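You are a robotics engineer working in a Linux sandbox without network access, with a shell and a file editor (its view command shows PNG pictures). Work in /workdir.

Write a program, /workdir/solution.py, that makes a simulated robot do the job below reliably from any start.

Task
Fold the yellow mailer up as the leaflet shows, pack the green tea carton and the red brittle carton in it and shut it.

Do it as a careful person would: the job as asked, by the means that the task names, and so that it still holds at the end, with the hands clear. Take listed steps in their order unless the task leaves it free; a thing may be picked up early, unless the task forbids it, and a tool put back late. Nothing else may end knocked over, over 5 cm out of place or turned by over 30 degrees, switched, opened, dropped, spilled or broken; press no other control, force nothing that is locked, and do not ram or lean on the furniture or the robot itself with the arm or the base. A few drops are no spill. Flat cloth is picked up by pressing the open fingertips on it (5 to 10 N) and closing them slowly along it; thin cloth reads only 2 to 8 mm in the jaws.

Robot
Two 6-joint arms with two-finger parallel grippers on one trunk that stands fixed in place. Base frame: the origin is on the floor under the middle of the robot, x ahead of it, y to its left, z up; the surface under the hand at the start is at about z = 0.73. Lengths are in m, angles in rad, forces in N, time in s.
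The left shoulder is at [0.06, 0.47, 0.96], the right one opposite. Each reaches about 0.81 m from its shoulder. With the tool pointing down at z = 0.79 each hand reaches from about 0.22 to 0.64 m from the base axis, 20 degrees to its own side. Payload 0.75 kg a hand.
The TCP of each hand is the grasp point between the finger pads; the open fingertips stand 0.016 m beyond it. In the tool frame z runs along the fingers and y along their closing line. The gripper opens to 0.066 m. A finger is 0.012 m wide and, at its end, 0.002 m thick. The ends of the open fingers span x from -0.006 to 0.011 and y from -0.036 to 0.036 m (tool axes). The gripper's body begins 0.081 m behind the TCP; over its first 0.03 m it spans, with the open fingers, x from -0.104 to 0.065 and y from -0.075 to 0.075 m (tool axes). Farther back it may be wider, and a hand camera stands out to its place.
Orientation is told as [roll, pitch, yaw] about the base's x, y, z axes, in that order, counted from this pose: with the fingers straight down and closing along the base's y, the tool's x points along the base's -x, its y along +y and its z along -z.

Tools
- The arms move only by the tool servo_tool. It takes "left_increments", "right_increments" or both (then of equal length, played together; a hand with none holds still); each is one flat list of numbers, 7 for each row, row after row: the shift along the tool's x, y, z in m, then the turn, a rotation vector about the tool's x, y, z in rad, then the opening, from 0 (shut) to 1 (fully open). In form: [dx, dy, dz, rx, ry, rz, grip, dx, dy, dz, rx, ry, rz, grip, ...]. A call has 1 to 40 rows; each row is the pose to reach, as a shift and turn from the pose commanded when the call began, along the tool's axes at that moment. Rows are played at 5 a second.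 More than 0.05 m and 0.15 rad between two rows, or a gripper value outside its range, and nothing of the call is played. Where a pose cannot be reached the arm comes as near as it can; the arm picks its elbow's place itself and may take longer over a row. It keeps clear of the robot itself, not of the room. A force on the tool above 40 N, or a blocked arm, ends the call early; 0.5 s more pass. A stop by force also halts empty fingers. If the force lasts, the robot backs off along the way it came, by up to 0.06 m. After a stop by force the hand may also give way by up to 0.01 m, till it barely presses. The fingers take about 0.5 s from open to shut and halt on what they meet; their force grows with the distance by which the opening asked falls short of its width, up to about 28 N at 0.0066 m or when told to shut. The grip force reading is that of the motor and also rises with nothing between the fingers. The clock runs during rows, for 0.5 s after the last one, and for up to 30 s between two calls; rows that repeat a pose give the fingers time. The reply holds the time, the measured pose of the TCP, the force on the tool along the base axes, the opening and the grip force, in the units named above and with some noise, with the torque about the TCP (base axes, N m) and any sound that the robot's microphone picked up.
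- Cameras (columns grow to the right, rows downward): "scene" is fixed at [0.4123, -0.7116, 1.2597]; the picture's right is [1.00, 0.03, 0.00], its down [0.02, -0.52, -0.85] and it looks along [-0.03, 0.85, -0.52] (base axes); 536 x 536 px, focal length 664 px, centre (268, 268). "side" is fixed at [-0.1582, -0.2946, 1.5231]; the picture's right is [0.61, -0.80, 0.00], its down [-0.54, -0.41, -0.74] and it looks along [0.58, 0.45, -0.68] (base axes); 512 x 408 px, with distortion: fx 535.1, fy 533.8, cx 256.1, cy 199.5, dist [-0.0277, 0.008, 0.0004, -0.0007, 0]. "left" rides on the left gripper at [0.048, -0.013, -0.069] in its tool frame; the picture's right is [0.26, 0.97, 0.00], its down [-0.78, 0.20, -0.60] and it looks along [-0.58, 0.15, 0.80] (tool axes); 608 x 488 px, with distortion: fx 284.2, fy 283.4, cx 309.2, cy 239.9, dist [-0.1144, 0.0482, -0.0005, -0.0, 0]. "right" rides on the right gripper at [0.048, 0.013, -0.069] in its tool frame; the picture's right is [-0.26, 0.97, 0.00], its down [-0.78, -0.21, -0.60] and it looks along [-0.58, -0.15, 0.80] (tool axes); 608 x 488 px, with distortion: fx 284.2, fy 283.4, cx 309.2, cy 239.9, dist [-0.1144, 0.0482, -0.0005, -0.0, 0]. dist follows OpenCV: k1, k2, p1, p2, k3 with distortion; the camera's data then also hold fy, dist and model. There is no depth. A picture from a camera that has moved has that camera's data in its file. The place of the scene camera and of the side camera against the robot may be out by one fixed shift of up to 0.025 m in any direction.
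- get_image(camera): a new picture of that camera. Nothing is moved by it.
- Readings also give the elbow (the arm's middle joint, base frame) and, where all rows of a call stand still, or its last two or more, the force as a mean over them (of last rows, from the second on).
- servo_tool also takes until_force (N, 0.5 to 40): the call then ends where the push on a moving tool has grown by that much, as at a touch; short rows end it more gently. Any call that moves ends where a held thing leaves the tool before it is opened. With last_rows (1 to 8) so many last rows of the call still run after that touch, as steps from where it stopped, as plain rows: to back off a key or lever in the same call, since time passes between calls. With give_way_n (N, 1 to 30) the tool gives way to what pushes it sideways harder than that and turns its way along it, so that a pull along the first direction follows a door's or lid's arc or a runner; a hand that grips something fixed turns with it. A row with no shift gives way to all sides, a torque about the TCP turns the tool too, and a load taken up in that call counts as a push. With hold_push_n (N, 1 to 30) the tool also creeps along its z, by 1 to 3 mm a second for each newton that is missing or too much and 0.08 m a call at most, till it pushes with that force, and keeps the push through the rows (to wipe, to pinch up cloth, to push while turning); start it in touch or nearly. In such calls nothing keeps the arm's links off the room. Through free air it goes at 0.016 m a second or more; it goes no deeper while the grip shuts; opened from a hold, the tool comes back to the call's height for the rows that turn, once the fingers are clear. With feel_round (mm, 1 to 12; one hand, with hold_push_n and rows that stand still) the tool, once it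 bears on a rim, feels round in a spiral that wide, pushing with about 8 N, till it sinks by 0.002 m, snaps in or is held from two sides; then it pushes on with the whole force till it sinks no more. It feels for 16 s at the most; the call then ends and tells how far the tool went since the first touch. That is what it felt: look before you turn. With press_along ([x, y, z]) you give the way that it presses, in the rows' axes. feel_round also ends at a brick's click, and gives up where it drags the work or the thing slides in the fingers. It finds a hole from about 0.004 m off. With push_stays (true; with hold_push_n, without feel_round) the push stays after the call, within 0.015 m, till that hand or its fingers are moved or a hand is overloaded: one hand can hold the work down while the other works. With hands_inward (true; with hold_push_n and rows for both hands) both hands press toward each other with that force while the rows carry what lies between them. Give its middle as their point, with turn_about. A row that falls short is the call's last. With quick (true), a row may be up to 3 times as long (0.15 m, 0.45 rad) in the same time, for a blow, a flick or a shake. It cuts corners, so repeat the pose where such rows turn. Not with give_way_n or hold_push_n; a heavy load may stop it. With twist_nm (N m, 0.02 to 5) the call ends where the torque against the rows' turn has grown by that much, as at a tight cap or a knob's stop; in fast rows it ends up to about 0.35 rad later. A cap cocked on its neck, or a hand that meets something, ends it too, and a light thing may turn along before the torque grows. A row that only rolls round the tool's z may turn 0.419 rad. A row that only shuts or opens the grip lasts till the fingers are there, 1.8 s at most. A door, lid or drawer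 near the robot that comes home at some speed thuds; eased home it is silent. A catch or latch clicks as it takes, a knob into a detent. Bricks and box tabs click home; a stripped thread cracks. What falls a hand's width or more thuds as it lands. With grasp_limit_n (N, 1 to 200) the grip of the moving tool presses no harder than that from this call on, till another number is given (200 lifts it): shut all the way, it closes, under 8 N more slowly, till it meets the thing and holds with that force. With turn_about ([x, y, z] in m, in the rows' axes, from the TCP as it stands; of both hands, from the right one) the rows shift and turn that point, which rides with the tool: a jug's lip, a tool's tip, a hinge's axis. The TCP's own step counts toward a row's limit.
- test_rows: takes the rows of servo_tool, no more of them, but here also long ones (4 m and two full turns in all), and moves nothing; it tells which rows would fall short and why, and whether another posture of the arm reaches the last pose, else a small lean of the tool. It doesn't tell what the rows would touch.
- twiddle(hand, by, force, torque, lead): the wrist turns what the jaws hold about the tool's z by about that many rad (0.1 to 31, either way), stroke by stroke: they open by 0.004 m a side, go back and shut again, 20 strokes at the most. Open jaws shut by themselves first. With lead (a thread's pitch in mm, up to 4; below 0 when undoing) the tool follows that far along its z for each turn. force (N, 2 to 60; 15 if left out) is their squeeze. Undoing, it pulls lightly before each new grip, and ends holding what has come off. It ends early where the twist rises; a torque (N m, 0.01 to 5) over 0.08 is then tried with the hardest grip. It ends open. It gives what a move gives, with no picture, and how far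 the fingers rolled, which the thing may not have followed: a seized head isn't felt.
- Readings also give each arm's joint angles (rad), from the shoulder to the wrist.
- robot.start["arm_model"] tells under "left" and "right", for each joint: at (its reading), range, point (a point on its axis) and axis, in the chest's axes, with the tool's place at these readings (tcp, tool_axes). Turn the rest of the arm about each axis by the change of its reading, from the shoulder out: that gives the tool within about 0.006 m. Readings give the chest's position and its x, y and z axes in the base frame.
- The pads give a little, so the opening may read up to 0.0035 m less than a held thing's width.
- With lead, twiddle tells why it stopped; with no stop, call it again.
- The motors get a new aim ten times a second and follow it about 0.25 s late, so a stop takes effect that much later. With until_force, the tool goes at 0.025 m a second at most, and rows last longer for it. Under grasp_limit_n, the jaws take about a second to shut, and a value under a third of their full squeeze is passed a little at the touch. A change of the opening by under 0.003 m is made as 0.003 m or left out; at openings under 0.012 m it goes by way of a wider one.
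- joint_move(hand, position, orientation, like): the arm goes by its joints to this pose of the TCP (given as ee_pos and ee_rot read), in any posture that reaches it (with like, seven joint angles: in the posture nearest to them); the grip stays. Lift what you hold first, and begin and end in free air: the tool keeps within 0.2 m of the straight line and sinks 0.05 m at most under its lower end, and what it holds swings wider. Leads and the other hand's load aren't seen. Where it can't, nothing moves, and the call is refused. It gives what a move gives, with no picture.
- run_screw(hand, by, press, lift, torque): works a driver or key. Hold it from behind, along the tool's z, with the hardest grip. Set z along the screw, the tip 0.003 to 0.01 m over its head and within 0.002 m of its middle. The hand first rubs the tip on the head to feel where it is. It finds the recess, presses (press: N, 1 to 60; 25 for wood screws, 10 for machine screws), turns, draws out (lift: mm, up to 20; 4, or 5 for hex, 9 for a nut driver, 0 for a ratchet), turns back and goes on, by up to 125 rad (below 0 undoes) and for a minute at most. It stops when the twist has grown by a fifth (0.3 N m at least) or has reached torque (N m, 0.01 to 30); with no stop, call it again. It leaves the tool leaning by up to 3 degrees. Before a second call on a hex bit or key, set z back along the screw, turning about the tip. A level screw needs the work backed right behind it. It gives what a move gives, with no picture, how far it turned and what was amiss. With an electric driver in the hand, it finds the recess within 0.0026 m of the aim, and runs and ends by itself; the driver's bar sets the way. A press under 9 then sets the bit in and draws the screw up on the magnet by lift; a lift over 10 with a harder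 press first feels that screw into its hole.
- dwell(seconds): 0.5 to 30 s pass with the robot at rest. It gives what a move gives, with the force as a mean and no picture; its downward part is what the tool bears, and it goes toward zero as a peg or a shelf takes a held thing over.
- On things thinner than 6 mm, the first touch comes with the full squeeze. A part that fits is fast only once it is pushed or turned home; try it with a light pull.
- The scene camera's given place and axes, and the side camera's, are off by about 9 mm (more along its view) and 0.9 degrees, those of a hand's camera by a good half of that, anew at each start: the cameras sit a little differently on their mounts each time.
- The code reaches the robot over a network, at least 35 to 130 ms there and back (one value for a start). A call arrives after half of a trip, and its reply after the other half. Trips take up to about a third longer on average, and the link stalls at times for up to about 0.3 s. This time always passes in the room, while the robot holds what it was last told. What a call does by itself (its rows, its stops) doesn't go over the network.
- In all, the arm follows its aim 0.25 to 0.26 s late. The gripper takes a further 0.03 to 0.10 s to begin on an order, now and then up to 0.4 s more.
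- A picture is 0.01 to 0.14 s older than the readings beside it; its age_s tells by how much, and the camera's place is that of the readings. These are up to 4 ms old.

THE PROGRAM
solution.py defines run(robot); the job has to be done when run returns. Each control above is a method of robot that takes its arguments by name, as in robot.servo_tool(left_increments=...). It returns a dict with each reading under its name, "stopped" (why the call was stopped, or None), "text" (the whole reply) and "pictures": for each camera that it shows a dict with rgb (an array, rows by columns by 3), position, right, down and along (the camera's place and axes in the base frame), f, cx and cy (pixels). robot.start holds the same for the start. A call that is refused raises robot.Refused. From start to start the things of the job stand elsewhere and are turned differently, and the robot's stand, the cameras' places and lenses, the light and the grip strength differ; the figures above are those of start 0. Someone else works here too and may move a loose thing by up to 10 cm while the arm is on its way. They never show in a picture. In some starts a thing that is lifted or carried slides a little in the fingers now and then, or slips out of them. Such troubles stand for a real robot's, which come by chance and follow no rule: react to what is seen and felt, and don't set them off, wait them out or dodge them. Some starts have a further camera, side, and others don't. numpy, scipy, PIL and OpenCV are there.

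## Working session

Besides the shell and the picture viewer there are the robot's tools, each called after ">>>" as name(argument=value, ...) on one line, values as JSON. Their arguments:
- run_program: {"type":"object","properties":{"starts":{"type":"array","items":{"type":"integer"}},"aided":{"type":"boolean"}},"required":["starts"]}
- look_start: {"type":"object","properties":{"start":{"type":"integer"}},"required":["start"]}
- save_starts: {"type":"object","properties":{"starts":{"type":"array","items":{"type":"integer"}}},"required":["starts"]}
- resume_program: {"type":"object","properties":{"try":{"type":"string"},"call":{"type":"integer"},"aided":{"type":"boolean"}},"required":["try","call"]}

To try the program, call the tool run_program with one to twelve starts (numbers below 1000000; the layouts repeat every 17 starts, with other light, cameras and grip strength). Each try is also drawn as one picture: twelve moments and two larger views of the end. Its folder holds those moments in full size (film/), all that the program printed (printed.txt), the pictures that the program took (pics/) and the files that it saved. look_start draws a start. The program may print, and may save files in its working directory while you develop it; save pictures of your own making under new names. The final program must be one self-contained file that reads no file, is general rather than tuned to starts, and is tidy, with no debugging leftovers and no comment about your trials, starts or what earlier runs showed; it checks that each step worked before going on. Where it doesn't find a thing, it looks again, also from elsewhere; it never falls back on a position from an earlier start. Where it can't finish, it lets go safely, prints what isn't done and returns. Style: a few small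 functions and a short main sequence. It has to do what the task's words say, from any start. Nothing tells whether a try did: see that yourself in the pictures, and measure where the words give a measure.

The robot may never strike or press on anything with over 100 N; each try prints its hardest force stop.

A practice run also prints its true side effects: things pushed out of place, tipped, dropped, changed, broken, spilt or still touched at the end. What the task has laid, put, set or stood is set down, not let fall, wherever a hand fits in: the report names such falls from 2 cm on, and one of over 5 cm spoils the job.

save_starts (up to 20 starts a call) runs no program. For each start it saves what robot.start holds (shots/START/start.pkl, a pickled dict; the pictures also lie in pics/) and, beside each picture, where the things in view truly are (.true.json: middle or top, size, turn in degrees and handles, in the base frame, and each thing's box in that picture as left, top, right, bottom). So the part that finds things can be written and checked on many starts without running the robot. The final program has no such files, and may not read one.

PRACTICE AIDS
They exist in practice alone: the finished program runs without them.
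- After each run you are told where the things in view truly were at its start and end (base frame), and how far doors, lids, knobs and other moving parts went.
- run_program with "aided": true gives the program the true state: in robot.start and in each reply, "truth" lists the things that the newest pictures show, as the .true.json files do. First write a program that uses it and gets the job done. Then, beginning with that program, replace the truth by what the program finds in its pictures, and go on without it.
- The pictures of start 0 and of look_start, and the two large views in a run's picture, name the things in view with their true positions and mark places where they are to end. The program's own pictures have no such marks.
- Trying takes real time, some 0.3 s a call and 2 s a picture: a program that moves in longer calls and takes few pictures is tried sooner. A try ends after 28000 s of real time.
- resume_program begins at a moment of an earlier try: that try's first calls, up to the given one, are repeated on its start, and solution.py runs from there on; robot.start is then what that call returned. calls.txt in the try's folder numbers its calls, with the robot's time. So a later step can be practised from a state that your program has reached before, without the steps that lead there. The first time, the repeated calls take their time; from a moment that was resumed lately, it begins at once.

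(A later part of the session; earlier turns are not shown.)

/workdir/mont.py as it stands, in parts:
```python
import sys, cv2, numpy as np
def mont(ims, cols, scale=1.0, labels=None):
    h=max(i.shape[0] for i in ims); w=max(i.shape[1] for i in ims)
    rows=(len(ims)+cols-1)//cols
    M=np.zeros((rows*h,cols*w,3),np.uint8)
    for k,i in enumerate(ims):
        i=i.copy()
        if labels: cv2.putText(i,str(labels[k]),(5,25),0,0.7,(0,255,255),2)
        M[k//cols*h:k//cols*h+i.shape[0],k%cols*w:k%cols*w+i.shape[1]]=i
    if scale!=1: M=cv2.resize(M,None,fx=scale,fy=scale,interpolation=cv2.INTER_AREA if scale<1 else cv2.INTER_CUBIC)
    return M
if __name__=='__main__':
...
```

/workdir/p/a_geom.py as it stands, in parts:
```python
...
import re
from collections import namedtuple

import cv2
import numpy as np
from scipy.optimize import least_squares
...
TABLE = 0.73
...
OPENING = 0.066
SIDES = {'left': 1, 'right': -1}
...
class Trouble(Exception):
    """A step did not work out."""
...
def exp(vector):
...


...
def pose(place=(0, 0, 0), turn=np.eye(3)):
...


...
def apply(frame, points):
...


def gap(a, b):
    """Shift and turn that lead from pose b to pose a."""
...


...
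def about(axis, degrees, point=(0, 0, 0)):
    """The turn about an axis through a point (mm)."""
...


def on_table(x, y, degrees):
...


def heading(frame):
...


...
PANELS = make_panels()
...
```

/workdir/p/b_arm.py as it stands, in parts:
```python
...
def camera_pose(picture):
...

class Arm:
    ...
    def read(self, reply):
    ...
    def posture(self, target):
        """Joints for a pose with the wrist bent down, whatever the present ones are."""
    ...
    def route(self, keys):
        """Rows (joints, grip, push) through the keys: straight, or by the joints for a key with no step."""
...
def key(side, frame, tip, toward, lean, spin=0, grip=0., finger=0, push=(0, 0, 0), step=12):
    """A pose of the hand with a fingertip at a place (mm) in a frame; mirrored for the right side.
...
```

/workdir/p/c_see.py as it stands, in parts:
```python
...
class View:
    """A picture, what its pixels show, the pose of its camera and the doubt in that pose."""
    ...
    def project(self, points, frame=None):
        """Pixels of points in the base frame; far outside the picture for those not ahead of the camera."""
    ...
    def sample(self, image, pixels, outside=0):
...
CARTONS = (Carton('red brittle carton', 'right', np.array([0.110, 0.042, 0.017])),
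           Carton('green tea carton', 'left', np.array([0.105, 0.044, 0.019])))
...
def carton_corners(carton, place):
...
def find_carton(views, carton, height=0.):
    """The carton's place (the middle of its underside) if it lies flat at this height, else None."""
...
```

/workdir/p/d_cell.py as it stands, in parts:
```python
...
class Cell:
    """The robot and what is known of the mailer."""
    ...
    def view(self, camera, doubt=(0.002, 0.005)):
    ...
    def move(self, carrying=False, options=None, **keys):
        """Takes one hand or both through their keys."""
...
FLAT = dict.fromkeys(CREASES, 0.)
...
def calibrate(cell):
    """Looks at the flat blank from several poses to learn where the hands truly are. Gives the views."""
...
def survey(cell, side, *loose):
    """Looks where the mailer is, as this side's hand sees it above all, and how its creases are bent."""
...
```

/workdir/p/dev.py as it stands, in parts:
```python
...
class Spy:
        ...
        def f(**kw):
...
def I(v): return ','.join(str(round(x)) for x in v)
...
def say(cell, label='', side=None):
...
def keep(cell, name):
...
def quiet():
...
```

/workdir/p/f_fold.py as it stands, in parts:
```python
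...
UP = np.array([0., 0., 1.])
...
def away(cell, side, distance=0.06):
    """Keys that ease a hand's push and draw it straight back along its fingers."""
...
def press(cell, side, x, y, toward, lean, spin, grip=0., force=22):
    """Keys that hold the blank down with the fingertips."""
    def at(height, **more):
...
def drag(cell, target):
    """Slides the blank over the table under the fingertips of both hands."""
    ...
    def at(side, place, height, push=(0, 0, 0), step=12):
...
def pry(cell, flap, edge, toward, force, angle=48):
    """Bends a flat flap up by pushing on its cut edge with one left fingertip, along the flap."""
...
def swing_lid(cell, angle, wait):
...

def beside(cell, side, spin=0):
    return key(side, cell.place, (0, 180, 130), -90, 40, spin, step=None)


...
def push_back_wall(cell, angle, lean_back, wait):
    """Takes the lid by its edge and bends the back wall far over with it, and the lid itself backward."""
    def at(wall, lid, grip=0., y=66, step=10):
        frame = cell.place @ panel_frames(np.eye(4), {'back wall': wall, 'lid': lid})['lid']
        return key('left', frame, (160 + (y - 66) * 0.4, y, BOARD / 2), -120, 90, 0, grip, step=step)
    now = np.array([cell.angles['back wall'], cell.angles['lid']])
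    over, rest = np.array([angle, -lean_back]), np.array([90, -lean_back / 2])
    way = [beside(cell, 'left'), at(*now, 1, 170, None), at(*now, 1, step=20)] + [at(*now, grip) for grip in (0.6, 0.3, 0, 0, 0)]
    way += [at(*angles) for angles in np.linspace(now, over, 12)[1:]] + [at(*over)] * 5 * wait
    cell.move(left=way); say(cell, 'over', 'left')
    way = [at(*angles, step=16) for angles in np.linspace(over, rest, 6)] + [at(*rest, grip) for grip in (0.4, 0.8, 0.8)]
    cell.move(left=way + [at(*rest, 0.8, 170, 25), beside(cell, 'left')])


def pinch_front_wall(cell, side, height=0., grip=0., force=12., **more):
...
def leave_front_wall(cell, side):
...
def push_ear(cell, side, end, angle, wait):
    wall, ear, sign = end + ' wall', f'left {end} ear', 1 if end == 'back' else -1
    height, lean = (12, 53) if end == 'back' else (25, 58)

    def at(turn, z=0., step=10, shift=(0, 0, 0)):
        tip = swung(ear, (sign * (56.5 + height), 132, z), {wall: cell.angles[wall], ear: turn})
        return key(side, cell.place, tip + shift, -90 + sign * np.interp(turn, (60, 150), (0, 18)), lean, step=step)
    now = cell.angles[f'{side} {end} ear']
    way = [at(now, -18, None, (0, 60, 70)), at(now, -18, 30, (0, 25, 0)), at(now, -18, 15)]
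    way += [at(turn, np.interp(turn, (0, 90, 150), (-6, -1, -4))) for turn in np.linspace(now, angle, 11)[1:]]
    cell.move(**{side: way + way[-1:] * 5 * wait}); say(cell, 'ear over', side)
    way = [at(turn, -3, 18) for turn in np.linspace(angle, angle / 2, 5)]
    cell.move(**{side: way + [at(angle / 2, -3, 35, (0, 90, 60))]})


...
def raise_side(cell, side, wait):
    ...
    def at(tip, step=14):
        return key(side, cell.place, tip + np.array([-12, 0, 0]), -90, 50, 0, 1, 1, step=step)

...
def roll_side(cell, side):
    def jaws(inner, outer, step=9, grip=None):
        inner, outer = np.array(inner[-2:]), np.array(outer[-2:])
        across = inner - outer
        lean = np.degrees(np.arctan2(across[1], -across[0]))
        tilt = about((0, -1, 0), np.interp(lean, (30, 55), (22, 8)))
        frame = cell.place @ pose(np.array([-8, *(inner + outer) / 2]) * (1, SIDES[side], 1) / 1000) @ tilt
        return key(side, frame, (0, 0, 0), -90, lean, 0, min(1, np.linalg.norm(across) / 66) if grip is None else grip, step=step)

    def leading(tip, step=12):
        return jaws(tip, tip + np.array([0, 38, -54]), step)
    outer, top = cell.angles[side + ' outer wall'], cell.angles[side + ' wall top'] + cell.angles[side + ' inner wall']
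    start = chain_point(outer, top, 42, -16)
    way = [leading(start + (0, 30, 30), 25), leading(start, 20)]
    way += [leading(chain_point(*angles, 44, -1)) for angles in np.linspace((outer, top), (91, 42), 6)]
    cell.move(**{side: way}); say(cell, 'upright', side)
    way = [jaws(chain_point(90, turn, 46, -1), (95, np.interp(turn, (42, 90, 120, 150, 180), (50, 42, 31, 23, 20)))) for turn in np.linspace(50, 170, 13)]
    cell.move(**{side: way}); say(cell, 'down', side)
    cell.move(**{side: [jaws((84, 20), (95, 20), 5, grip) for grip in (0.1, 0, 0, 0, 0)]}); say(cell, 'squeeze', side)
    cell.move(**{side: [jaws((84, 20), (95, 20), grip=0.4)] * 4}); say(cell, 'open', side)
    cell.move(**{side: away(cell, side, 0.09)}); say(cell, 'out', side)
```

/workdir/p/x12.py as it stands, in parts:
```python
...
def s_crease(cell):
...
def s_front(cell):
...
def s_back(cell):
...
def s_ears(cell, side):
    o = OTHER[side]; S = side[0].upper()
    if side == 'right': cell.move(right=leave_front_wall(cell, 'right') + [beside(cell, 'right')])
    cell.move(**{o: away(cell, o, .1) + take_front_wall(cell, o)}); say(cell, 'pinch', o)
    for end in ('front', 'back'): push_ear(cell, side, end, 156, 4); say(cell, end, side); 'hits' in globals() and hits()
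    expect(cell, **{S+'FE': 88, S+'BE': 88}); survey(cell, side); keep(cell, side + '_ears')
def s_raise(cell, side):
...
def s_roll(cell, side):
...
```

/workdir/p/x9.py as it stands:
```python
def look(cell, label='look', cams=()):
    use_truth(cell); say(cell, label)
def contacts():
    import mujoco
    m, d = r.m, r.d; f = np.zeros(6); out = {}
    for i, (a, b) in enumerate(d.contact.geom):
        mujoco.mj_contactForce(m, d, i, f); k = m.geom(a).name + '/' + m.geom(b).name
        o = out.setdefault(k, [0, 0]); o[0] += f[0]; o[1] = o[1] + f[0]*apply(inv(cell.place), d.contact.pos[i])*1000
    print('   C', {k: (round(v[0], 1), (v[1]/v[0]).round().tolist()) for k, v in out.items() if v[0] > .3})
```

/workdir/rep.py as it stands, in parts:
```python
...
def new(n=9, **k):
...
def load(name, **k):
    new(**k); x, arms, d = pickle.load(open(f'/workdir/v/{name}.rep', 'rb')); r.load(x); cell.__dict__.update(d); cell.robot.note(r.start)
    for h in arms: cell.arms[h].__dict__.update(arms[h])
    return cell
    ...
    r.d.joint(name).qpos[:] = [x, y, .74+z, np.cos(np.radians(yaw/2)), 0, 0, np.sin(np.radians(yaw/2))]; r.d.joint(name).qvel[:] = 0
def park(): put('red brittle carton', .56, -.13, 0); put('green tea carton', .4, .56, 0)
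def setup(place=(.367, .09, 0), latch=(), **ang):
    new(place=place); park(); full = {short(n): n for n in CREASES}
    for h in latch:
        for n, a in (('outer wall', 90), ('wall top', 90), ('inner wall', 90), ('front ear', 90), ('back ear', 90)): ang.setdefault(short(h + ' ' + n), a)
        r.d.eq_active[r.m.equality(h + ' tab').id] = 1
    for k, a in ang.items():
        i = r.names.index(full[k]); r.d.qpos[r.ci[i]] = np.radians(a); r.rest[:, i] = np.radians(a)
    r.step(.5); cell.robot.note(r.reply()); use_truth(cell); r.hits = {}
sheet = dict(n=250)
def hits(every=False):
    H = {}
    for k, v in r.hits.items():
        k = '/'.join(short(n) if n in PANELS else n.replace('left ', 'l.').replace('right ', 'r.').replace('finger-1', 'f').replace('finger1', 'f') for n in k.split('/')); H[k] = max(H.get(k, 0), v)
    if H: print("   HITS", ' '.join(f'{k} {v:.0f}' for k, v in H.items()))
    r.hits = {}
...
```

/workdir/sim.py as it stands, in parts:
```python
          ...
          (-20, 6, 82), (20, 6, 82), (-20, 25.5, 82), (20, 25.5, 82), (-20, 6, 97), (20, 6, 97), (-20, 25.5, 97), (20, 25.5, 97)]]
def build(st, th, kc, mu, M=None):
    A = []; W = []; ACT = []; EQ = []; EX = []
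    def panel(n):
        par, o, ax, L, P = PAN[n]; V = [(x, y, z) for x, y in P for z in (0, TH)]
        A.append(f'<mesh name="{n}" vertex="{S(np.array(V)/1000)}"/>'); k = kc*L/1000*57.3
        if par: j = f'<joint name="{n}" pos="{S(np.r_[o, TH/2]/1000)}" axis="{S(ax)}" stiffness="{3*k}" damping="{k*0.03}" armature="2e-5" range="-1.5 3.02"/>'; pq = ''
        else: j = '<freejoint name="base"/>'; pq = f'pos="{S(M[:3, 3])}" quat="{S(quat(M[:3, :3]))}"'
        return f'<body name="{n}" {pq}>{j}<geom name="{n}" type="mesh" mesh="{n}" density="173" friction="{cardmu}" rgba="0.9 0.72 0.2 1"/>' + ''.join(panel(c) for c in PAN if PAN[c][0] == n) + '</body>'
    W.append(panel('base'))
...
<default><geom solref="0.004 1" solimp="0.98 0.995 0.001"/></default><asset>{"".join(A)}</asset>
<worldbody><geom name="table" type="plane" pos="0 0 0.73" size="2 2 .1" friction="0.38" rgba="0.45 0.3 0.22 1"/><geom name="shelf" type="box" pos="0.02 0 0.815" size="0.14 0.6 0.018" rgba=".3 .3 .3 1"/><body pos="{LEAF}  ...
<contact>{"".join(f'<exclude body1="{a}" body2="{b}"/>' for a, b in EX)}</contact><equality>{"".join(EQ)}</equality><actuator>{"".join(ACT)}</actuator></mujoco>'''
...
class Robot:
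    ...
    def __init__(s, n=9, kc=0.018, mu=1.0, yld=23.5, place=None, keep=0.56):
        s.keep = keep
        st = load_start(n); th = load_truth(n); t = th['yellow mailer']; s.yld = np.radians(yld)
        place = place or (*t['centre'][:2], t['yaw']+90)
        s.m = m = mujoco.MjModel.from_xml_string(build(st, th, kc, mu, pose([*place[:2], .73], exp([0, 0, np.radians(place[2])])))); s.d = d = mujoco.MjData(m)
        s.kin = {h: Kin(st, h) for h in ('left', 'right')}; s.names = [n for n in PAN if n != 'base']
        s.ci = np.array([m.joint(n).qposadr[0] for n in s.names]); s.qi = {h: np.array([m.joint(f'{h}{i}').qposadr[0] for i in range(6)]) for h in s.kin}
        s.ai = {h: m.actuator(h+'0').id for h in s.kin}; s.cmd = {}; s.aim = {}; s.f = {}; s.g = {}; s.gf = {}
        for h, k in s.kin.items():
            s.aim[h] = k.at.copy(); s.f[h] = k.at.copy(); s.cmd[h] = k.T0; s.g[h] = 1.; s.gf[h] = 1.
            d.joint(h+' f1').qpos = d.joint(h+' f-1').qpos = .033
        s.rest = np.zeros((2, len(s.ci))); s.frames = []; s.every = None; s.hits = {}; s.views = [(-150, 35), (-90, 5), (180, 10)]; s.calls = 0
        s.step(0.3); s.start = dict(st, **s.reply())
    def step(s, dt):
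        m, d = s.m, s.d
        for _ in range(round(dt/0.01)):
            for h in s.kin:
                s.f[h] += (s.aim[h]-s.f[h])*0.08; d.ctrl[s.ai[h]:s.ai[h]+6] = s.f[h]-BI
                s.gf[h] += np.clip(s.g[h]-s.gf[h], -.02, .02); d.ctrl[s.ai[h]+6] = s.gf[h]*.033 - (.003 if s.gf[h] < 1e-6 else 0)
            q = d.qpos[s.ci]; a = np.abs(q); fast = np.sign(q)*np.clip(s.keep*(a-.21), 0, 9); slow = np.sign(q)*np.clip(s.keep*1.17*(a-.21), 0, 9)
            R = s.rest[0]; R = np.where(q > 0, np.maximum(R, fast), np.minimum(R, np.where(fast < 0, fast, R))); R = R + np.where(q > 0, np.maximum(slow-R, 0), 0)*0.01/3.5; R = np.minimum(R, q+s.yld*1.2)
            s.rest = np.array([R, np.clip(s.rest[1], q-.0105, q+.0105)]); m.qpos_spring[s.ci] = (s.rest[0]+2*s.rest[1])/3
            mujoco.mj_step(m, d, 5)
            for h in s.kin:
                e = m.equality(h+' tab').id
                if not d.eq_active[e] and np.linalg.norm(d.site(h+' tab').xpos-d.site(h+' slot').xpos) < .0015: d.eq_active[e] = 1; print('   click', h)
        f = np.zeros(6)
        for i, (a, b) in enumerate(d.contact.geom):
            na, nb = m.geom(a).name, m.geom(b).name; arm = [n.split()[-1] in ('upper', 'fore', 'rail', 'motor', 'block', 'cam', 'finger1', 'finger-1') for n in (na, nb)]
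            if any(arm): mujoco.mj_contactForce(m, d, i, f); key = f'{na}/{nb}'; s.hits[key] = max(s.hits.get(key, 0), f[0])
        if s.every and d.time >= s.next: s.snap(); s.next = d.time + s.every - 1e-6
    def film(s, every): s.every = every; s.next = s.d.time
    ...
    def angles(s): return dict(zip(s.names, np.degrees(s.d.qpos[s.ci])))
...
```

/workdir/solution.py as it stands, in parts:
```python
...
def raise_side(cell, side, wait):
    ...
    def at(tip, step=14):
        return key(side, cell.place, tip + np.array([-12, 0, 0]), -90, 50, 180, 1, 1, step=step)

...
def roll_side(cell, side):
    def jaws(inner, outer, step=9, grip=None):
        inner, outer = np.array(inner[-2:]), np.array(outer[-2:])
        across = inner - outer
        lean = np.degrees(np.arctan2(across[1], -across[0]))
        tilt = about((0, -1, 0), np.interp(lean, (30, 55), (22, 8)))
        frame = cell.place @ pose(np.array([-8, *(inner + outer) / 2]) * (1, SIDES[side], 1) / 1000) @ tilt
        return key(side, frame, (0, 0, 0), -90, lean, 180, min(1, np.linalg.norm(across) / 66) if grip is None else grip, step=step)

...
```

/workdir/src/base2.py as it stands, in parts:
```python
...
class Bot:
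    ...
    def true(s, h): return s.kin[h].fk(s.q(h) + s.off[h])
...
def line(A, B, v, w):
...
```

```bash
cd /workdir && python3 - <<'E'
s=open('sim.py').read()
s=s.replace("""        if s.every and d.time >= s.next""","""        for a, b in s.pairs:
            if np.linalg.norm(d.geom_xpos[a]-d.geom_xpos[b]) < m.geom_rbound[a]+m.geom_rbound[b]+.012 or b == 0:
                x = mujoco.mj_geomDistance(m, d, a, b, .012, None)
                if 0 < x < .012: key = f'{m.geom(a).name}/{m.geom(b).name}'; s.hits[key] = max(s.hits.get(key, -99), -x*1000)
        if s.every and d.time >= s.next""")
s=s.replace("        s.step(0.3); s.start","""        N = [m.geom(i).name for i in range(m.ngeom)]; arm = lambda n: n.split()[-1] in ('upper', 'fore', 'rail', 'motor', 'block', 'cam', 'finger1', 'finger-1')
        s.pairs = [(a, b) for a in range(m.ngeom) for b in range(m.ngeom) if arm(N[a]) and (not arm(N[b]) and ('finger' not in N[a] or N[b] in ('shelf', 'leaflet', 'tray', 'mugs')) and 'upper' not in N[a] or arm(N[b]) and N[a][0] == 'l' and N[b][0] == 'r')]
        s.step(0.3); s.start""")
s=s.replace("s.hits[key] = max(s.hits.get(key, 0), f[0])","s.hits[key] = max(s.hits.get(key, 0), f[0], 0)")
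open('sim.py','w').write(s)
s=open('rep.py').read()
s=s.replace("H[k] = max(H.get(k, 0), v)","H[k] = max(H.get(k, -99), v)").replace("""f'{k} {v:.0f}' for k, v in H.items()""","""f'{k} {v:.0f}' if v >= 0 else f'{k} ~{-v:.0f}mm' for k, v in H.items()""")
open('rep.py','w').write(s)
s=open('p/f_fold.py').read()
s=s.replace("height, lean = (12, 53) if end == 'back' else (25, 58)","height, lean, spin = (12, 53, 180) if end == 'back' else (22, 54, -110)").replace("(0, 18)), lean, step=step)","(0, 18)), lean, spin, step=step)")
s=s.replace("-90, lean, 0, min(1, np","-90, lean, 180, min(1, np").replace("-90, 50, 0, 1, 1, step=step)","-90, 50, 180, 1, 1, step=step)").replace("def beside(cell, side, spin=0)","def beside(cell, side, spin=180)")
s=s.replace("way = [beside(cell, 'left'), at(*now, 1, 170, None)","way = [beside(cell, 'left', 20), at(*now, 1, 170, None)").replace("[at(*rest, 0.8, 170, 25), beside(cell, 'left')]","[at(*rest, 0.8, 170, 25), beside(cell, 'left', 20), beside(cell, 'left')]")
open('p/f_fold.py','w').write(s)
s=open('p/x12.py').read()
s=s.replace("for end in ('front', 'back')","for end in ('back', 'front')")
open('p/x12.py','w').write(s)
E
time python3 rep.py p/x12.py "load('creased'); park(); r.film(2); s_front(cell); hits(); s_back(cell); hits(); save('walls'); s_ears(cell,'left'); hits(); save('ears'); s_raise(cell,'left'); hits(); save('raised'); s_roll(cell,'left'); hits(); save('left'); s_ears(cell,'right'); hits(); save('rears'); s_raise(cell,'right'); hits(); save('rraised'); s_roll(cell,'right'); hits(); save('both'); sheet.update(k=18, views=[(-150,35),(-90,5)], n=200)" | grep -v "SEE\|open\|out err\|pinch"
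```

```text
1 t38 hold err 0,-1,1 w-2 | 375,116 2 | FW 17 BW 45 lid -2.2 LLW 14 RLW 14
3 t51 over err -3,-6,7 w66 | 378,115 2 | FW 148 LFE -8.4 RFE -7.5
   HITS base/r.f 13 FW/l.f 12 r.cam/RFE ~9mm r.block/RLW ~12mm
9 t60 hold err 1,0,4 w66 | 379,117 2 | FW 88 LFE -1.1 RFE -1.1
11 t77 over err 0,-2,11 w2 | 374,119 4 | BW 150 lid -47 LBE -13 LLW 1.7 RBE -12 RWT -2.0 RIW 2.1
   HITS base/r.f 9 RIW/r.f 19 l.rail/leaflet ~7mm l.rail/LLW ~4mm LLW/l.f 6 lid/l.f 31 l.cam/LLW ~8mm
20 t104 ear over err 0,2,-1 w-2 | 373,119 4 | BW 88 LBE 155
21 t107 back err 0,0,0 w-2 | 373,119 4 | LBE 92
   HITS RIW/r.f 9 r.cam/mugs ~1mm FW/r.f 15 l.rail/table ~9mm LBE/l.f 2 l.cam/LFE ~6mm l.rail/LIW ~10mm l.rail/LWT ~11mm
23 t119 ear over err 5,4,0 w-2 | 374,118 3 | BW 83 LFE 146 LLW 23
24 t122 front err 0,0,0 w-2 | 374,118 3 | BW 85 LFE 86 LLW 14
   HITS FW/r.f 28 LFE/l.f 2 l.rail/LLW 3
30 t126 lifted err 0,0,0 w66 | 374,73 5 tilt 6 | 
31 t129 down err 0,0,0 w66 | 378,112 2 | LOW 6.3 LWT 5.1 LIW 4.8
32 t136 up err 2,0,1 w66 | 381,110 1 | LOW 78 LWT 39 LIW 30
   HITS FW/r.f 31 LIW/l.f 2
38 t143 upright err 1,1,1 w66 | 381,111 1 | LFE 88 LOW 83 LWT 30 LIW 24
39 t148 down err 3,-1,3 w19 | 382,110 1 | LBE 89 LOW 88 LWT 86 LIW 82
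   click left
40 t150 squeeze err 3,0,4 w8 | 383,110 1 | LWT 92 LIW 89
   HITS FW/r.f 28 LIW/l.f 28 LOW/l.f 29
50 t176 ear over err 1,-2,-2 w-2 | 386,113 3 | BW 87 RBE 152
51 t178 back err 0,0,0 w-2 | 386,113 3 | BW 84 RBE 91
   HITS FW/r.f 14 FW/l.f 16 r.rail/red brittle carton ~5mm r.rail/table ~9mm RBE/r.f 3 r.cam/RFE ~4mm r.rail/RIW ~9mm r.rail/RWT ~10mm r.rail/ROW ~11mm r.cam/FW ~10mm
53 t191 ear over err 7,-5,-1 w-2 | 386,114 3 | RFE 149 RLW 16
54 t193 front err 0,0,0 w-2 | 386,114 3 | RFE 88 RLW 14
   HITS FW/l.f 16 RFE/r.f 3 r.rail/RLW 2
60 t198 lifted err 0,0,0 w66 | 380,150 1 tilt 5 | 
61 t201 down err 0,0,0 w66 | 387,113 4 | ROW 7.7 RWT 4.9 RIW 4.4
62 t208 up err 3,-1,2 w66 | 390,112 4 | RFE 90 ROW 90 RWT 28 RIW 18
   HITS FW/l.f 27 LWT/l.f 3 RIW/r.f 2
68 t215 upright err 2,-1,1 w66 | 391,110 4 | ROW 82 RWT 31 RIW 25
69 t218 down err 4,2,5 w19 | 391,111 5 | RBE 89 ROW 88 RWT 85 RIW 83
   click right
70 t220 squeeze err 4,1,5 w8 | 391,111 5 | RWT 91 RIW 90
   HITS FW/l.f 26 r.rail/mugs ~0mm mugs/r.rail 116 RIW/r.f 29 ROW/r.f 29
real	0m41.834s
user	0m49.546s
sys	0m0.591s
```

```bash
cd /workdir && sed -i 's/leading(start + (0, 30, 30), 25)/leading(start + (0, 5, 35), 25)/' p/f_fold.py && cat > p/g_pack.py <<'E'


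# ---------------------------------------------------------------- the cartons

HAND = np.array([(x, y, 16 - height) for x, half, height in ((28, 75, 97), (-28, 75, 97), (65, 25, 85), (-112, 22, 115), (-112, 22, 155))
                 for y in (half, -half)]) / 1000
GENTLE, FIRM = {'grasp_limit_n': 7}, {'grasp_limit_n': 200}
PARKING = {'right': on_table(0.56, -0.135, 0), 'left': on_table(0.42, 0.5, 0)}
LOOKOUTS = {'right': ((0.42, -0.15), (0.3, -0.08), (0.52, -0.05)), 'left': ((0.4, 0.45), (0.3, 0.5), (0.5, 0.3))}
HALF_TURN = about((0, 0, 1), 180)


def room_for(hand):
    """How far the hand's body stays from the robot's own front and from the things to the right."""
    points = apply(hand.pose, HAND)
    above = np.maximum(points[:, 2] - TABLE - 0.1, 0) * 2
    return min(np.min(points[:, 0] - 0.16), np.min(points[:, 1] + 0.25 + above), 0.05)


def locate(cell, carton):
    """Where a carton lies on the table; the hand goes looking for it where no camera shows it."""
    side = carton.side
    for spot in (None, *LOOKOUTS[side]):
        if spot:
            cell.move(**{side: [key(side, pose((*spot, TABLE)), (0, 0, 170), -10, 20, 180, 1, step=None)]})
        place = find_carton([cell.view(camera) for camera in (side, *cell.fixed)], carton)
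        if place is not None:
            return place
    raise Trouble(f'the {carton.name} is not in sight')


def hold_on(carton, place, height=0., grip=0., **more):
    """A key with the fingers across the carton, leaning along it."""
    return key(carton.side, place, (0, 0, 7 + height), 0, 24 if carton.side == 'right' else 0, -90, grip, **more)


def best_ends(cell, carton, place, targets):
    """Chooses from which end to take the carton, and which way round to put it down."""
    arm, found = cell.arms[carton.side], []
    for start in (place, place @ HALF_TURN):
        for target in targets:
            keys = [hold_on(carton, start, 80, step=None), hold_on(carton, start), hold_on(carton, target, 80, step=40), hold_on(carton, target)]
            try:
                found.append((room_for(keys[1]) - len(arm.route(keys)) * 1e-4, start, target))
            except Trouble:
                continue
    if not found:
        raise Trouble(f'the {carton.name} is out of reach')
    return max(found, key=lambda option: option[0])[1:]


def pick_up(cell, carton, targets):
    """Takes a carton off the table. Gives where it lay and the target that suits the grasp."""
    side, place = carton.side, locate(cell, carton)
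    for _ in range(4):
        place, target = best_ends(cell, carton, place, targets)
        cell.move(**{side: [hold_on(carton, place, 110, 1, step=None), hold_on(carton, place, 75, 1, step=25)]})
        seen = find_carton([cell.view(side)], carton)
        seen = locate(cell, carton) if seen is None else seen
        seen = seen if seen[:3, 0] @ place[:3, 0] > 0 else seen @ HALF_TURN
        change, place = np.abs(gap(seen, place)), seen
        if change[:2].max() < 0.025 and change[5] < 0.25:
            break
    cell.move(**{side: [hold_on(carton, place, 25, 1, step=20), hold_on(carton, place, 0, 1, step=8)]})
    cell.move(options=GENTLE, **{side: [hold_on(carton, place)] * 7}); say(cell, 'gripped', side); sayc(cell, carton, place)
    if abs(cell.arms[side].width - carton.size[1] + 0.001) > 0.005:
        raise Trouble(f'the {carton.name} is not in the fingers')
    return place, target


def carry(cell, carton, place, target, height):
    """Carries the held carton over at a height (mm), sets it down and lets go."""
    side, opened = carton.side, (carton.size[1] + 0.007) / OPENING
    rise = height - (target[2, 3] - TABLE) * 1000
    cell.move(True, **{side: [hold_on(carton, place, height, step=15), hold_on(carton, target, rise, step=25)]})
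    cell.move(True, **{side: [hold_on(carton, target, 8, step=10), hold_on(carton, target, step=4, push=-UP * 2)]}); say(cell, 'set', side)
    cell.move(options=FIRM, **{side: [hold_on(carton, target, 0, opened)] * 3 + [hold_on(carton, target, 30, opened, step=10), hold_on(carton, target, 120, opened, step=25)]})
    sayc(cell, carton, target)


def in_the_way(carton, place):
    corners = carton_corners(carton, place)
    if carton.side == 'left':
        return corners[:, 1].min() < 0.39
    return corners[:, 0].min() < 0.49 or corners[:, 1].max() > -0.08


def park(cell, carton):
    """Puts a carton aside if it lies where the blank or the hands will pass."""
    if in_the_way(carton, locate(cell, carton)):
        spot = PARKING[carton.side]
        carry(cell, carton, *pick_up(cell, carton, [spot, spot @ HALF_TURN]), 15)


def pack(cell, carton, level):
    spot = cell.place @ pose((0, 0, level), exp((0, 0, np.pi / 2)))
    carry(cell, carton, *pick_up(cell, carton, [spot] if carton.side == 'right' else [spot, spot @ HALF_TURN]), 85)
E
cat >> p/dev.py <<'E'
def sayc(cell, carton, place):
    t = cell.robot.known.get(carton.name)
    print('    ', carton.name[:3], I(place[:3, 3]*1000), round(heading(place)), t and f"true {I(np.array(t['centre'])*1000)} {t['yaw']:.0f} tilt {t['tilt']:.0f}")
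E
cat > /tmp/t.py <<'E'
for n in range(17):
    new(n); cell.angles = dict(FLAT)
    try:
        for c in CARTONS: park(cell, c)
    except Trouble as e: print('TROUBLE', e)
    print(n, r.d.time); hits()
E
sed -i 's/^def park(): put/def parked(): put/; s/new(place=place); park(); full/new(place=place); parked(); full/' rep.py
time python3 rep.py p/x12.py "$(cat /tmp/t.py)" | grep -v "gripped\|set err" | cut -c1-200
```

```text
     red 433,-206,730 -43 true 418,-184,733 136 tilt 5
TROUBLE the red brittle carton is not in the fingers
0 10.100000000000042
   HITS r.f/mugs ~0mm r.f/tray ~0mm mugs/r.f 34 tray/r.f 24 red brittle carton/r.f 29 r.rail/mugs ~11mm
     red 559,-117,730 -34 true 559,-117,739 147 tilt 0
     red 560,-135,730 0 true 559,-136,738 -179 tilt 0
     gre 531,329,730 -18 true 531,330,740 162 tilt 0
     gre 420,500,730 0 true 419,500,739 -180 tilt 0
1 25.699999999996635
   HITS red brittle carton/r.f 28 l.block/leaflet ~1mm green tea carton/l.f 14
     red 523,-136,730 4 true 522,-136,739 7 tilt 0
     red 560,-135,730 0 true 559,-135,738 2 tilt 0
2 12.500000000000844
   HITS red brittle carton/r.f 28
     red 405,-190,730 -97 true 407,-174,731 85 tilt 6
     red 560,-135,730 0 true 407,-173,731 85 tilt 6
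3 16.300000000001845
   HITS r.f/tray ~11mm red brittle carton/r.f 12
     red 464,-145,730 -25 true 464,-145,739 -23 tilt 0
     red 560,-135,730 0 true 559,-135,738 2 tilt 0
4 12.500000000000844
   HITS red brittle carton/r.f 28
     red 301,-120,730 -5 true 300,-120,739 177 tilt 0
     red 560,-135,730 0 true 559,-135,738 -178 tilt 0
5 13.500000000001178
   HITS red brittle carton/r.f 28
     red 353,-149,730 -25 true 353,-148,738 157 tilt 0
     red 560,-135,730 0 true 559,-135,738 -179 tilt 0
6 13.500000000001178
   HITS red brittle carton/r.f 28
     red 385,-191,730 -37 true 383,-188,734 -30 tilt 13
TROUBLE the red brittle carton is not in the fingers
7 6.899999999999462
   HITS r.f/mugs ~0mm r.f/tray ~3mm tray/r.f 32
     red 255,139,730 73 true 254,137,741 74 tilt 0
     red 560,-135,730 0 true 556,-136,738 1 tilt 0
8 17.1000000000014
   HITS r.rail/shelf ~2mm red brittle carton/r.f 28
     red 402,-185,730 44 true 402,-183,733 42 tilt 9
TROUBLE the red brittle carton is not in the fingers
9 8.499999999999508
   HITS r.f/mugs ~0mm mugs/r.f 83 r.cam/mugs ~1mm mugs/r.cam 19 r.rail/mugs ~11mm
     red 533,-111,730 18 true 532,-111,738 18 tilt 0
     red 560,-135,730 0 true 559,-135,738 -0 tilt 0
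10 14.500000000001512
   HITS red brittle carton/r.f 14
     red 462,-95,730 90 true 461,-96,738 91 tilt 0
     red 560,-135,730 0 true 559,-135,738 1 tilt 0
11 16.300000000001845
   HITS r.block/RIW 2 red brittle carton/r.f 28 r.rail/RIW 1
     red 372,-192,730 -119 true 378,-179,732 68 tilt 5
TROUBLE the red brittle carton is not in the fingers
12 8.899999999999642
   HITS r.f/tray ~0mm r.f/mugs ~11mm tray/r.f 17 red brittle carton/r.f 30
     red 322,-180,730 39 true 321,-178,736 -146 tilt 19
TROUBLE the red brittle carton is not in the fingers
13 6.699999999999484
   HITS r.f/mugs ~0mm mugs/r.f 106 r.cam/mugs ~7mm r.rail/mugs ~1mm mugs/r.rail 25 red brittle carton/r.f 16
     red 436,-111,730 23 true 436,-112,738 25 tilt 0
     red 560,-135,730 0 true 560,-136,738 2 tilt 0
14 12.900000000000977
   HITS red brittle carton/r.f 28
TROUBLE the red brittle carton is out of reach
15 0.3000000000000002
     red 366,-188,730 -119 true 371,-176,732 -121 tilt 6
     red 560,-135,730 0 true 371,-175,732 -121 tilt 6
16 17.50000000000118
   HITS r.f/tray ~0mm tray/r.f 4 red brittle carton/r.f 11
real	0m51.501s
user	1m13.810s
sys	0m0.720s
```

```bash
cd /workdir && cat > /tmp/t.py <<'E'
from geo import start as ls
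from mont import mont
import json
for f in glob.glob('shots/10/pics/*.true.json'):
    d = json.load(open(f))
    for t in (d if isinstance(d, list) else d['things']):
        if 'mug' in t['name'] or 'tray' in t['name'] or 'cup' in t['name']: print(t['name'], t.get('centre'), t.get('size'), t.get('top'))
ims = []
for n in range(17):
    st = ls(n); p = st['pictures']['scene']; v = View(p, camera_pose(p), (0, 0))
    G = np.mgrid[-0.1:-0.45:-0.002, 0.15:0.6:0.002].transpose(1, 2, 0)[..., ::-1]
    im = v.sample(p['rgb'], v.project(np.dstack([G, np.full(G.shape[:2], .73+.085)])))[..., ::-1].copy()
    for y in (-.2, -.25, -.3): cv2.line(im, (0, int((-.1-y)/.002)), (300, int((-.1-y)/.002)), (0, 255, 0) if y == -.25 else (255, 0, 0))
    ims.append(cv2.convertScaleAbs(im, alpha=1.4))
cv2.imwrite('v/a.png', mont(ims, 6, 1, [str(n) for n in range(17)])); new(0)
E
python3 rep.py p/x12.py "$(cat /tmp/t.py)"
```

```text
banded mug [0.389, -0.416, 0.77] [0.084, 0.058, 0.072] None
banded cup [0.282, -0.416, 0.762] [0.08, 0.058, 0.055] None
cup tray [0.34, -0.37, 0.738] [0.2, 0.23, 0.016] None
banded mug [0.389, -0.324, 0.77] [0.084, 0.058, 0.072] None
banded mug [0.389, -0.416, 0.77] [0.084, 0.058, 0.072] None
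banded cup [0.282, -0.416, 0.762] [0.08, 0.058, 0.055] None
cup tray [0.34, -0.37, 0.738] [0.2, 0.23, 0.016] None
banded mug [0.389, -0.324, 0.77] [0.084, 0.058, 0.072] None
banded mug [0.389, -0.416, 0.77] [0.084, 0.058, 0.072] None
banded cup [0.282, -0.416, 0.762] [0.08, 0.058, 0.055] None
cup tray [0.34, -0.37, 0.738] [0.2, 0.23, 0.016] None
banded mug [0.389, -0.324, 0.77] [0.084, 0.058, 0.072] None
banded mug [0.389, -0.416, 0.77] [0.084, 0.058, 0.072] None
banded cup [0.282, -0.416, 0.762] [0.08, 0.058, 0.055] None
cup tray [0.34, -0.37, 0.738] [0.2, 0.23, 0.016] None
banded mug [0.389, -0.324, 0.77] [0.084, 0.058, 0.072] None
```

View /workdir/v/a.png

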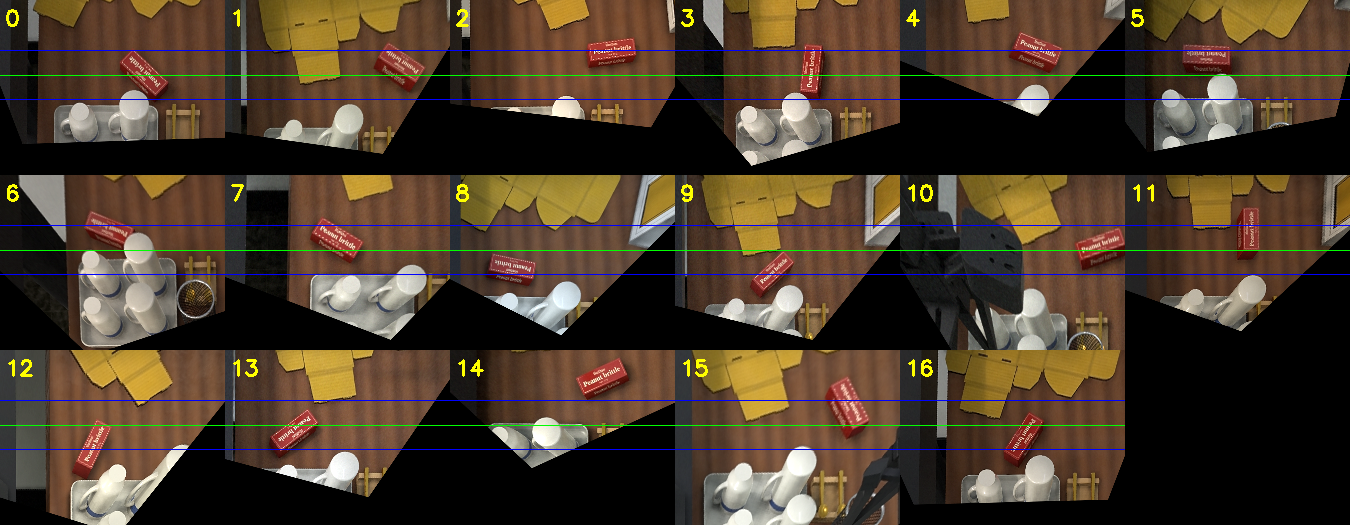

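```bash
cd /workdir && python3 - <<'E'
s=open('sim.py').read()
s=s.replace('pos="0.4 -0.32 0.74" size="0.22 0.11 0.012"','pos="0.4 {MUG-.07} 0.738" size="0.22 0.11 0.008"').replace('pos="0.38 -0.3 0.775" size="0.12 0.065 0.05"','pos="0.38 {MUG-.065} 0.77" size="0.12 0.065 0.04"')
s=s.replace("def build(st, th, kc, mu, M=None):","MUGS = [.29,.31,.30,.29,.28,.25,.228,.285,.32,.32,.33,.31,.30,.31,.24,.30,.31]\ndef build(st, th, kc, mu, M=None, MUG=-.228):")
s=s.replace("        place = place or (","        mug = -.228 if place else -MUGS[n % 17]\n        place = place or (").replace("np.radians(place[2])]))))); s.d","np.radians(place[2])])), mug)); s.d")
open('sim.py','w').write(s)
s=open('rep.py').read()
s=s.replace("    new(**k); x, arms","    new(place=(.38, .12, 0), **k); x, arms")
open('rep.py','w').write(s)
E
cat > /tmp/t.py <<'E'
new(0); arm = cell.arms['right']; c = CARTONS[0]
for x, y in ((.55,-.12),(.56,-.10),(.60,-.10),(.62,-.05)):
  for yaw in (36, 80, 105, 117, 126):
    ok = []
    for tilt in (0, 8, 16):
      for h in (0, 75):
        good = False
        for t in (tilt, -tilt):
          for e in (0, 180):
            try: arm.posture(hold_on(c, on_table(x, y, yaw+e) @ about((1,0,0), t), h).pose); good = True
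            except Trouble: pass
        ok.append('+' if good else '-')
    print((x,y,yaw), ''.join(ok), end='; ')
  print()
E
python3 rep.py p/x12.py "$(cat /tmp/t.py)"
```

```text
(0.55, -0.12, 36) ++++++; (0.55, -0.12, 80) ++++++; (0.55, -0.12, 105) ++++++; (0.55, -0.12, 117) -+++++; (0.55, -0.12, 126) --++++; 
(0.56, -0.1, 36) ++++++; (0.56, -0.1, 80) ++++++; (0.56, -0.1, 105) -+++++; (0.56, -0.1, 117) --++++; (0.56, -0.1, 126) ---+++; 
(0.6, -0.1, 36) ++++++; (0.6, -0.1, 80) -+++++; (0.6, -0.1, 105) ---+++; (0.6, -0.1, 117) -----+; (0.6, -0.1, 126) -----+; 
(0.62, -0.05, 36) ------; (0.62, -0.05, 80) -----+; (0.62, -0.05, 105) -----+; (0.62, -0.05, 117) ------; (0.62, -0.05, 126) ------; 
```

```bash
cd /workdir && python3 - <<'E'
s=open('p/g_pack.py').read()
a=s.index("def best_ends"); b=s.index("    cell.move(options=GENTLE")
s=s[:a]+'''def best_grasp(cell, carton, place, targets):
    """Chooses how the hand is turned on the carton, and which way round to put it down."""
    arm = cell.arms[carton.side]
    for tilts in ((0,), (9, -9), (16, -16)):
        found = []
        for end, tilt, target in product((np.eye(4), HALF_TURN), tilts, targets):
            turn = end @ about((1, 0, 0), tilt, (0, 0, 7))
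            keys = [hold_on(carton, place @ turn, 100, step=None), hold_on(carton, place @ turn, -5, step=40),
                    hold_on(carton, target, 80, step=40), hold_on(carton, target, step=40)]
            with suppress(Trouble):
                found.append((room_for(keys[1]) - len(arm.route(keys)) * 1e-4, turn, target))
        if found:
            return max(found, key=lambda option: option[0])[1:]
    raise Trouble(f'the {carton.name} is out of reach')


def pick_up(cell, carton, targets):
    """Grasps a carton on the table. Gives the frame of the grasp and the target that suits it."""
    side, place, opened = carton.side, locate(cell, carton), (carton.size[1] + 0.017) / OPENING
    for _ in range(4):
        turn, target = best_grasp(cell, carton, place, targets)
        cell.move(**{side: [hold_on(carton, place @ turn, 100, 1, step=None), hold_on(carton, place @ turn, 70, 1, step=25)]})
        seen = find_carton([cell.view(side)], carton)
        seen = locate(cell, carton) if seen is None else seen
        seen = seen if seen[:3, 0] @ place[:3, 0] > 0 else seen @ HALF_TURN
        change, place = np.abs(gap(seen, place)), seen
        if change[:2].max() < 0.02 and change[5] < 0.15:
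            break
    place = place @ turn
    cell.move(**{side: [hold_on(carton, place, 25, opened, step=20), hold_on(carton, place, 0, opened, step=8)]})
'''+s[b:]
s=s.replace("np.min(points[:, 1] + 0.25 + above), 0.05)","np.min(0.64 - points[:, 0]), np.min(points[:, 1] + 0.25 + above), 0.05)")
open('p/g_pack.py','w').write(s)
s=open('p/a_geom.py').read()
s=s.replace("from collections import namedtuple\n","from collections import namedtuple\nfrom contextlib import suppress\nfrom itertools import product\n")
open('p/a_geom.py','w').write(s)
E
cat > /tmp/t.py <<'E'
say = lambda *a: None; sayc0 = sayc; sayc = lambda *a: None
for n in range(17):
    new(n); cell.angles = dict(FLAT)
    if n == 11: r.film(.7)
    try:
        for c in CARTONS: park(cell, c)
    except Trouble as e: print('TROUBLE', e)
    print(n, round(r.d.time), end=''); sayc0(cell, CARTONS[0], PARKING['right']); r.hits = {k: v for k, v in r.hits.items() if 'carton/' not in k or 'finger' not in k}; hits()
    if n == 11: r.sheet(out='v/a.png', views=[(-20,20)], k=12, n=220, span=.4, centre=(0,-.15,.1))
E
time python3 rep.py p/x12.py "$(cat /tmp/t.py)" | cut -c1-200
```

```text
TROUBLE the red brittle carton is not in the fingers
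0 12     red 560,-135,730 0 true 422,588,738 -138 tilt 0
   HITS r.f/mugs ~0mm mugs/r.f 116
1 26     red 560,-135,730 0 true 558,-136,738 -178 tilt 0
   HITS l.block/leaflet ~1mm
2 13     red 560,-135,730 0 true 559,-135,738 2 tilt 0
   HITS r.f/tray ~11mm
TROUBLE the red brittle carton is out of reach
3 0     red 560,-135,730 0 true 397,402,885 -102 tilt 136
4 13     red 560,-135,730 0 true 556,-135,738 3 tilt 0
   HITS r.f/tray ~7mm
5 14     red 560,-135,730 0 true 559,-135,738 -179 tilt 0
6 14     red 560,-135,730 0 true 558,-135,738 -178 tilt 0
TROUBLE the red brittle carton is out of reach
7 0     red 560,-135,730 0 true 313,156,760 13 tilt 149
8 16     red 560,-135,730 0 true 556,-136,738 -176 tilt 0
TROUBLE the red brittle carton is not in sight
9 7     red 560,-135,730 0 true 498,1207,738 -70 tilt 180
10 16     red 560,-135,730 0 true 559,-135,738 1 tilt 0
11 16     red 560,-135,730 0 true 559,-135,738 1 tilt 0
   HITS r.block/RIW 1 r.rail/RIW 8
TROUBLE the red brittle carton is out of reach
12 4     red 560,-135,730 0 true 247,261,738 -138 tilt 180
   HITS l.rail/red brittle carton ~10mm l.cam/red brittle carton ~3mm
TROUBLE the red brittle carton is out of reach
13 3     red 560,-135,730 0 true 351,173,742 107 tilt 0
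14 13     red 560,-135,730 0 true 559,-135,738 1 tilt 0
15 17     red 560,-135,730 0 true 559,-134,738 2 tilt 0
   HITS r.rail/mugs ~12mm table/r.f 0 r.cam/mugs ~10mm
TROUBLE the red brittle carton is out of reach
16 0     red 560,-135,730 0 true 349,435,755 87 tilt 77
real	0m56.625s
user	1m21.115s
sys	0m0.788s
```

```bash
cd /workdir && grep -n "mug" sim.py | cut -c1-260 | grep -v "<geom"; grep -n "from_xml_string" sim.py | cut -c1-260
```

```text
71:        mug = -.228 if place else -MUGS[n % 17]
82:        s.pairs = [(a, b) for a in range(m.ngeom) for b in range(m.ngeom) if arm(N[a]) and (not arm(N[b]) and ('finger' not in N[a] or N[b] in ('shelf', 'leaflet', 'tray', 'mugs')) and 'upper' not in N[a] or arm(N[b]) and N[a][0] == 'l' and N[b][0] == 'r')]
174:            if m.geom(g).name in ('leaflet', 'tray', 'mugs'): continue
73:        s.m = m = mujoco.MjModel.from_xml_string(build(st, th, kc, mu, pose([*place[:2], .73], exp([0, 0, np.radians(place[2])])))); s.d = d = mujoco.MjData(m)
```

View /workdir/v/a.png

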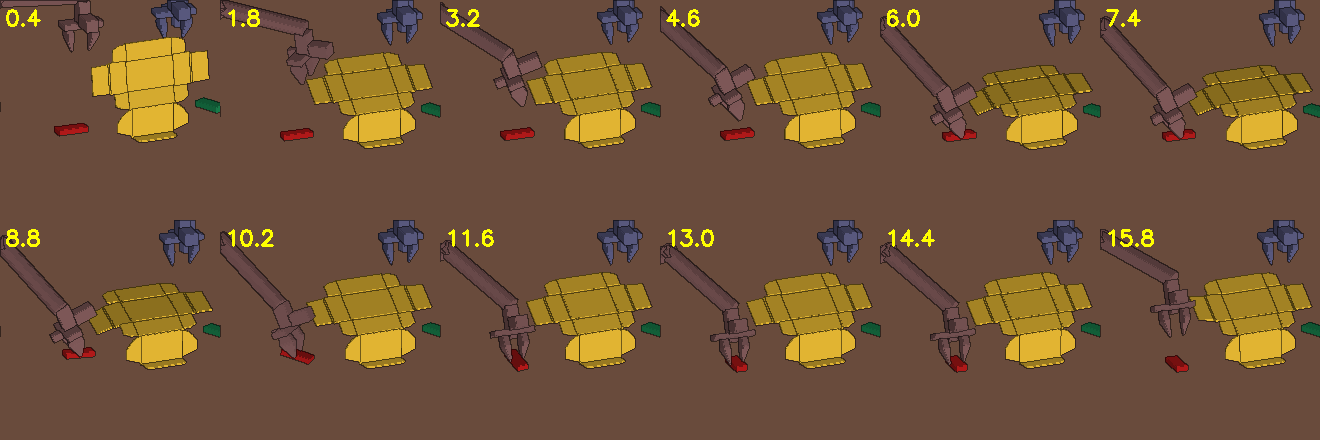

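```bash
cd /workdir && python3 - <<'E'
s=open('sim.py').read()
s=s.replace("np.radians(place[2])])))); s.d","np.radians(place[2])])), mug)); s.d")
s=s.replace("        place = place or (","        global LEAF; LEAF = .61 if place else max(.61, t['centre'][0] + .31)\n        place = place or (")
open('sim.py','w').write(s)
E
sed -i '/n == 11/d' /tmp/t.py
time python3 rep.py p/x12.py "$(cat /tmp/t.py)" | cut -c1-200
```

```text
0 14     red 560,-135,730 0 true 556,-136,738 -178 tilt 0
1 26     red 560,-135,730 0 true 558,-136,738 -178 tilt 0
2 13     red 560,-135,730 0 true 559,-136,738 1 tilt 0
3 16     red 560,-135,730 0 true 549,-135,738 180 tilt 0
4 13     red 560,-135,730 0 true 559,-135,738 2 tilt 0
5 14     red 560,-135,730 0 true 559,-135,738 -179 tilt 0
6 14     red 560,-135,730 0 true 558,-135,738 -178 tilt 0
7 14     red 560,-135,730 0 true 559,-136,738 1 tilt 0
8 14     red 560,-135,730 0 true 558,-135,738 -178 tilt 0
9 15     red 560,-135,730 0 true 559,-135,738 0 tilt 0
10 16     red 560,-135,730 0 true 559,-135,738 1 tilt 0
11 16     red 560,-135,730 0 true 559,-135,738 1 tilt 0
12 17     red 560,-135,730 0 true 555,-135,738 -180 tilt 0
13 14     red 560,-135,730 0 true 560,-136,738 -178 tilt 0
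14 13     red 560,-135,730 0 true 559,-135,738 1 tilt 0
15 17     red 560,-135,730 0 true 559,-135,738 1 tilt 0
   HITS table/r.f 0
16 18     red 560,-135,730 0 true 558,-136,738 1 tilt 0
real	1m14.396s
user	1m39.217s
sys	0m1.098s
```

```bash
cd /workdir && cat >> p/f_fold.py <<'E'


def bring(cell, target):
    """Drags the blank until it lies at the target."""
    for _ in range(4):
        drag(cell, target)
        miss = np.abs(gap(cell.place, target))
        if miss[:2].max() < 0.008 and miss[5] < 0.05:
            return
    raise Trouble('the mailer does not slide into place')


def slide_box(cell, side, target):
    """Slides the box, which the hand holds by its front wall, to the target."""
    ease = pinch_front_wall(cell, side, force=0)
    cell.place = target
    cell.move(**{side: [ease, pinch_front_wall(cell, side, force=0)]})
E
python3 - <<'E'
s=open('/workdir/p/x12.py').read()
s=s[:s.index('def look(')]
s+='''def s_open(cell):
    far = max(apply(cell.place, np.pad(np.array(panel.outline) / 1000, ((0, 0), (0, 1))))[:, 0].max() for panel in PANELS.values())
    for c in CARTONS: park(cell, c)
    bring(cell, on_table(np.clip(far - 0.29, 0.31, 0.33), 0.12, 0))
    cell.move(right=press(cell, 'right', 180, 115, -60, 38, 90)); say(cell, 'hold', 'right')
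    for force in (8, 11, 14):
        pry(cell, 'left lid wing', (187, 138), -90, force)
        if cell.angles['left lid wing'] > 8: break
    cell.move(right=away(cell, 'right') + press(cell, 'right', -22, 75, -80, 45, -90)); say(cell, 'hold', 'right')
    for _ in range(3):
        swing_lid(cell, 100, 4); survey(cell, 'left', 'back wall', 'left lid wing')
        if cell.angles['back wall'] > 25: break
    cell.move(right=away(cell, 'right', .12)); bring(cell, on_table(.385, 0.12, 0)); keep(cell, 'lid')
def s_pack(cell):
    slide_box(cell, 'left', on_table(.385, .04, 0)); cell.move(left=leave_front_wall(cell, 'left') + [beside(cell, 'left')], right=[beside(cell, 'right')]); survey(cell, 'left'); keep(cell, 'box')
    pack(cell, CARTONS[1], .0026); cell.move(left=[beside(cell, 'left')]); survey(cell, 'right'); pack(cell, CARTONS[0], .0216); cell.move(right=[beside(cell, 'right')]); survey(cell, 'left'); keep(cell, 'packed')
def H(): 'hits' in globals() and hits()
def run(robot):
    quiet()
    cell = Cell(Spy(robot)); globals()['cell'] = cell; calibrate(cell); keep(cell, 'cal')
    s_open(cell); H(); s_crease(cell); H(); s_front(cell); H(); s_back(cell); H()
    for side in SIDES: s_ears(cell, side); s_raise(cell, side); H(); s_roll(cell, side); H()
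    s_pack(cell)
'''
open('/workdir/p/x13.py','w').write(s)
E
cat p/x9.py | tail -7 >> p/x13.py
time python3 rep.py p/x13.py "r = sim.Robot(0); run(r); save('packed')" | grep -v "open err\|out err\|pinch\|hold err" | cut -c1-220
```

```text
Traceback (most recent call last):
  File "<stdin>", line 2, in <module>
ValueError: substring not found
Traceback (most recent call last):
  File "/workdir/rep.py", line 30, in <module>
    try: exec(sys.argv[2])
         ~~~~^^^^^^^^^^^^^
  File "<string>", line 1, in <module>
NameError: name 'run' is not defined

real	0m0.674s
user	0m0.846s
sys	0m0.031s
```

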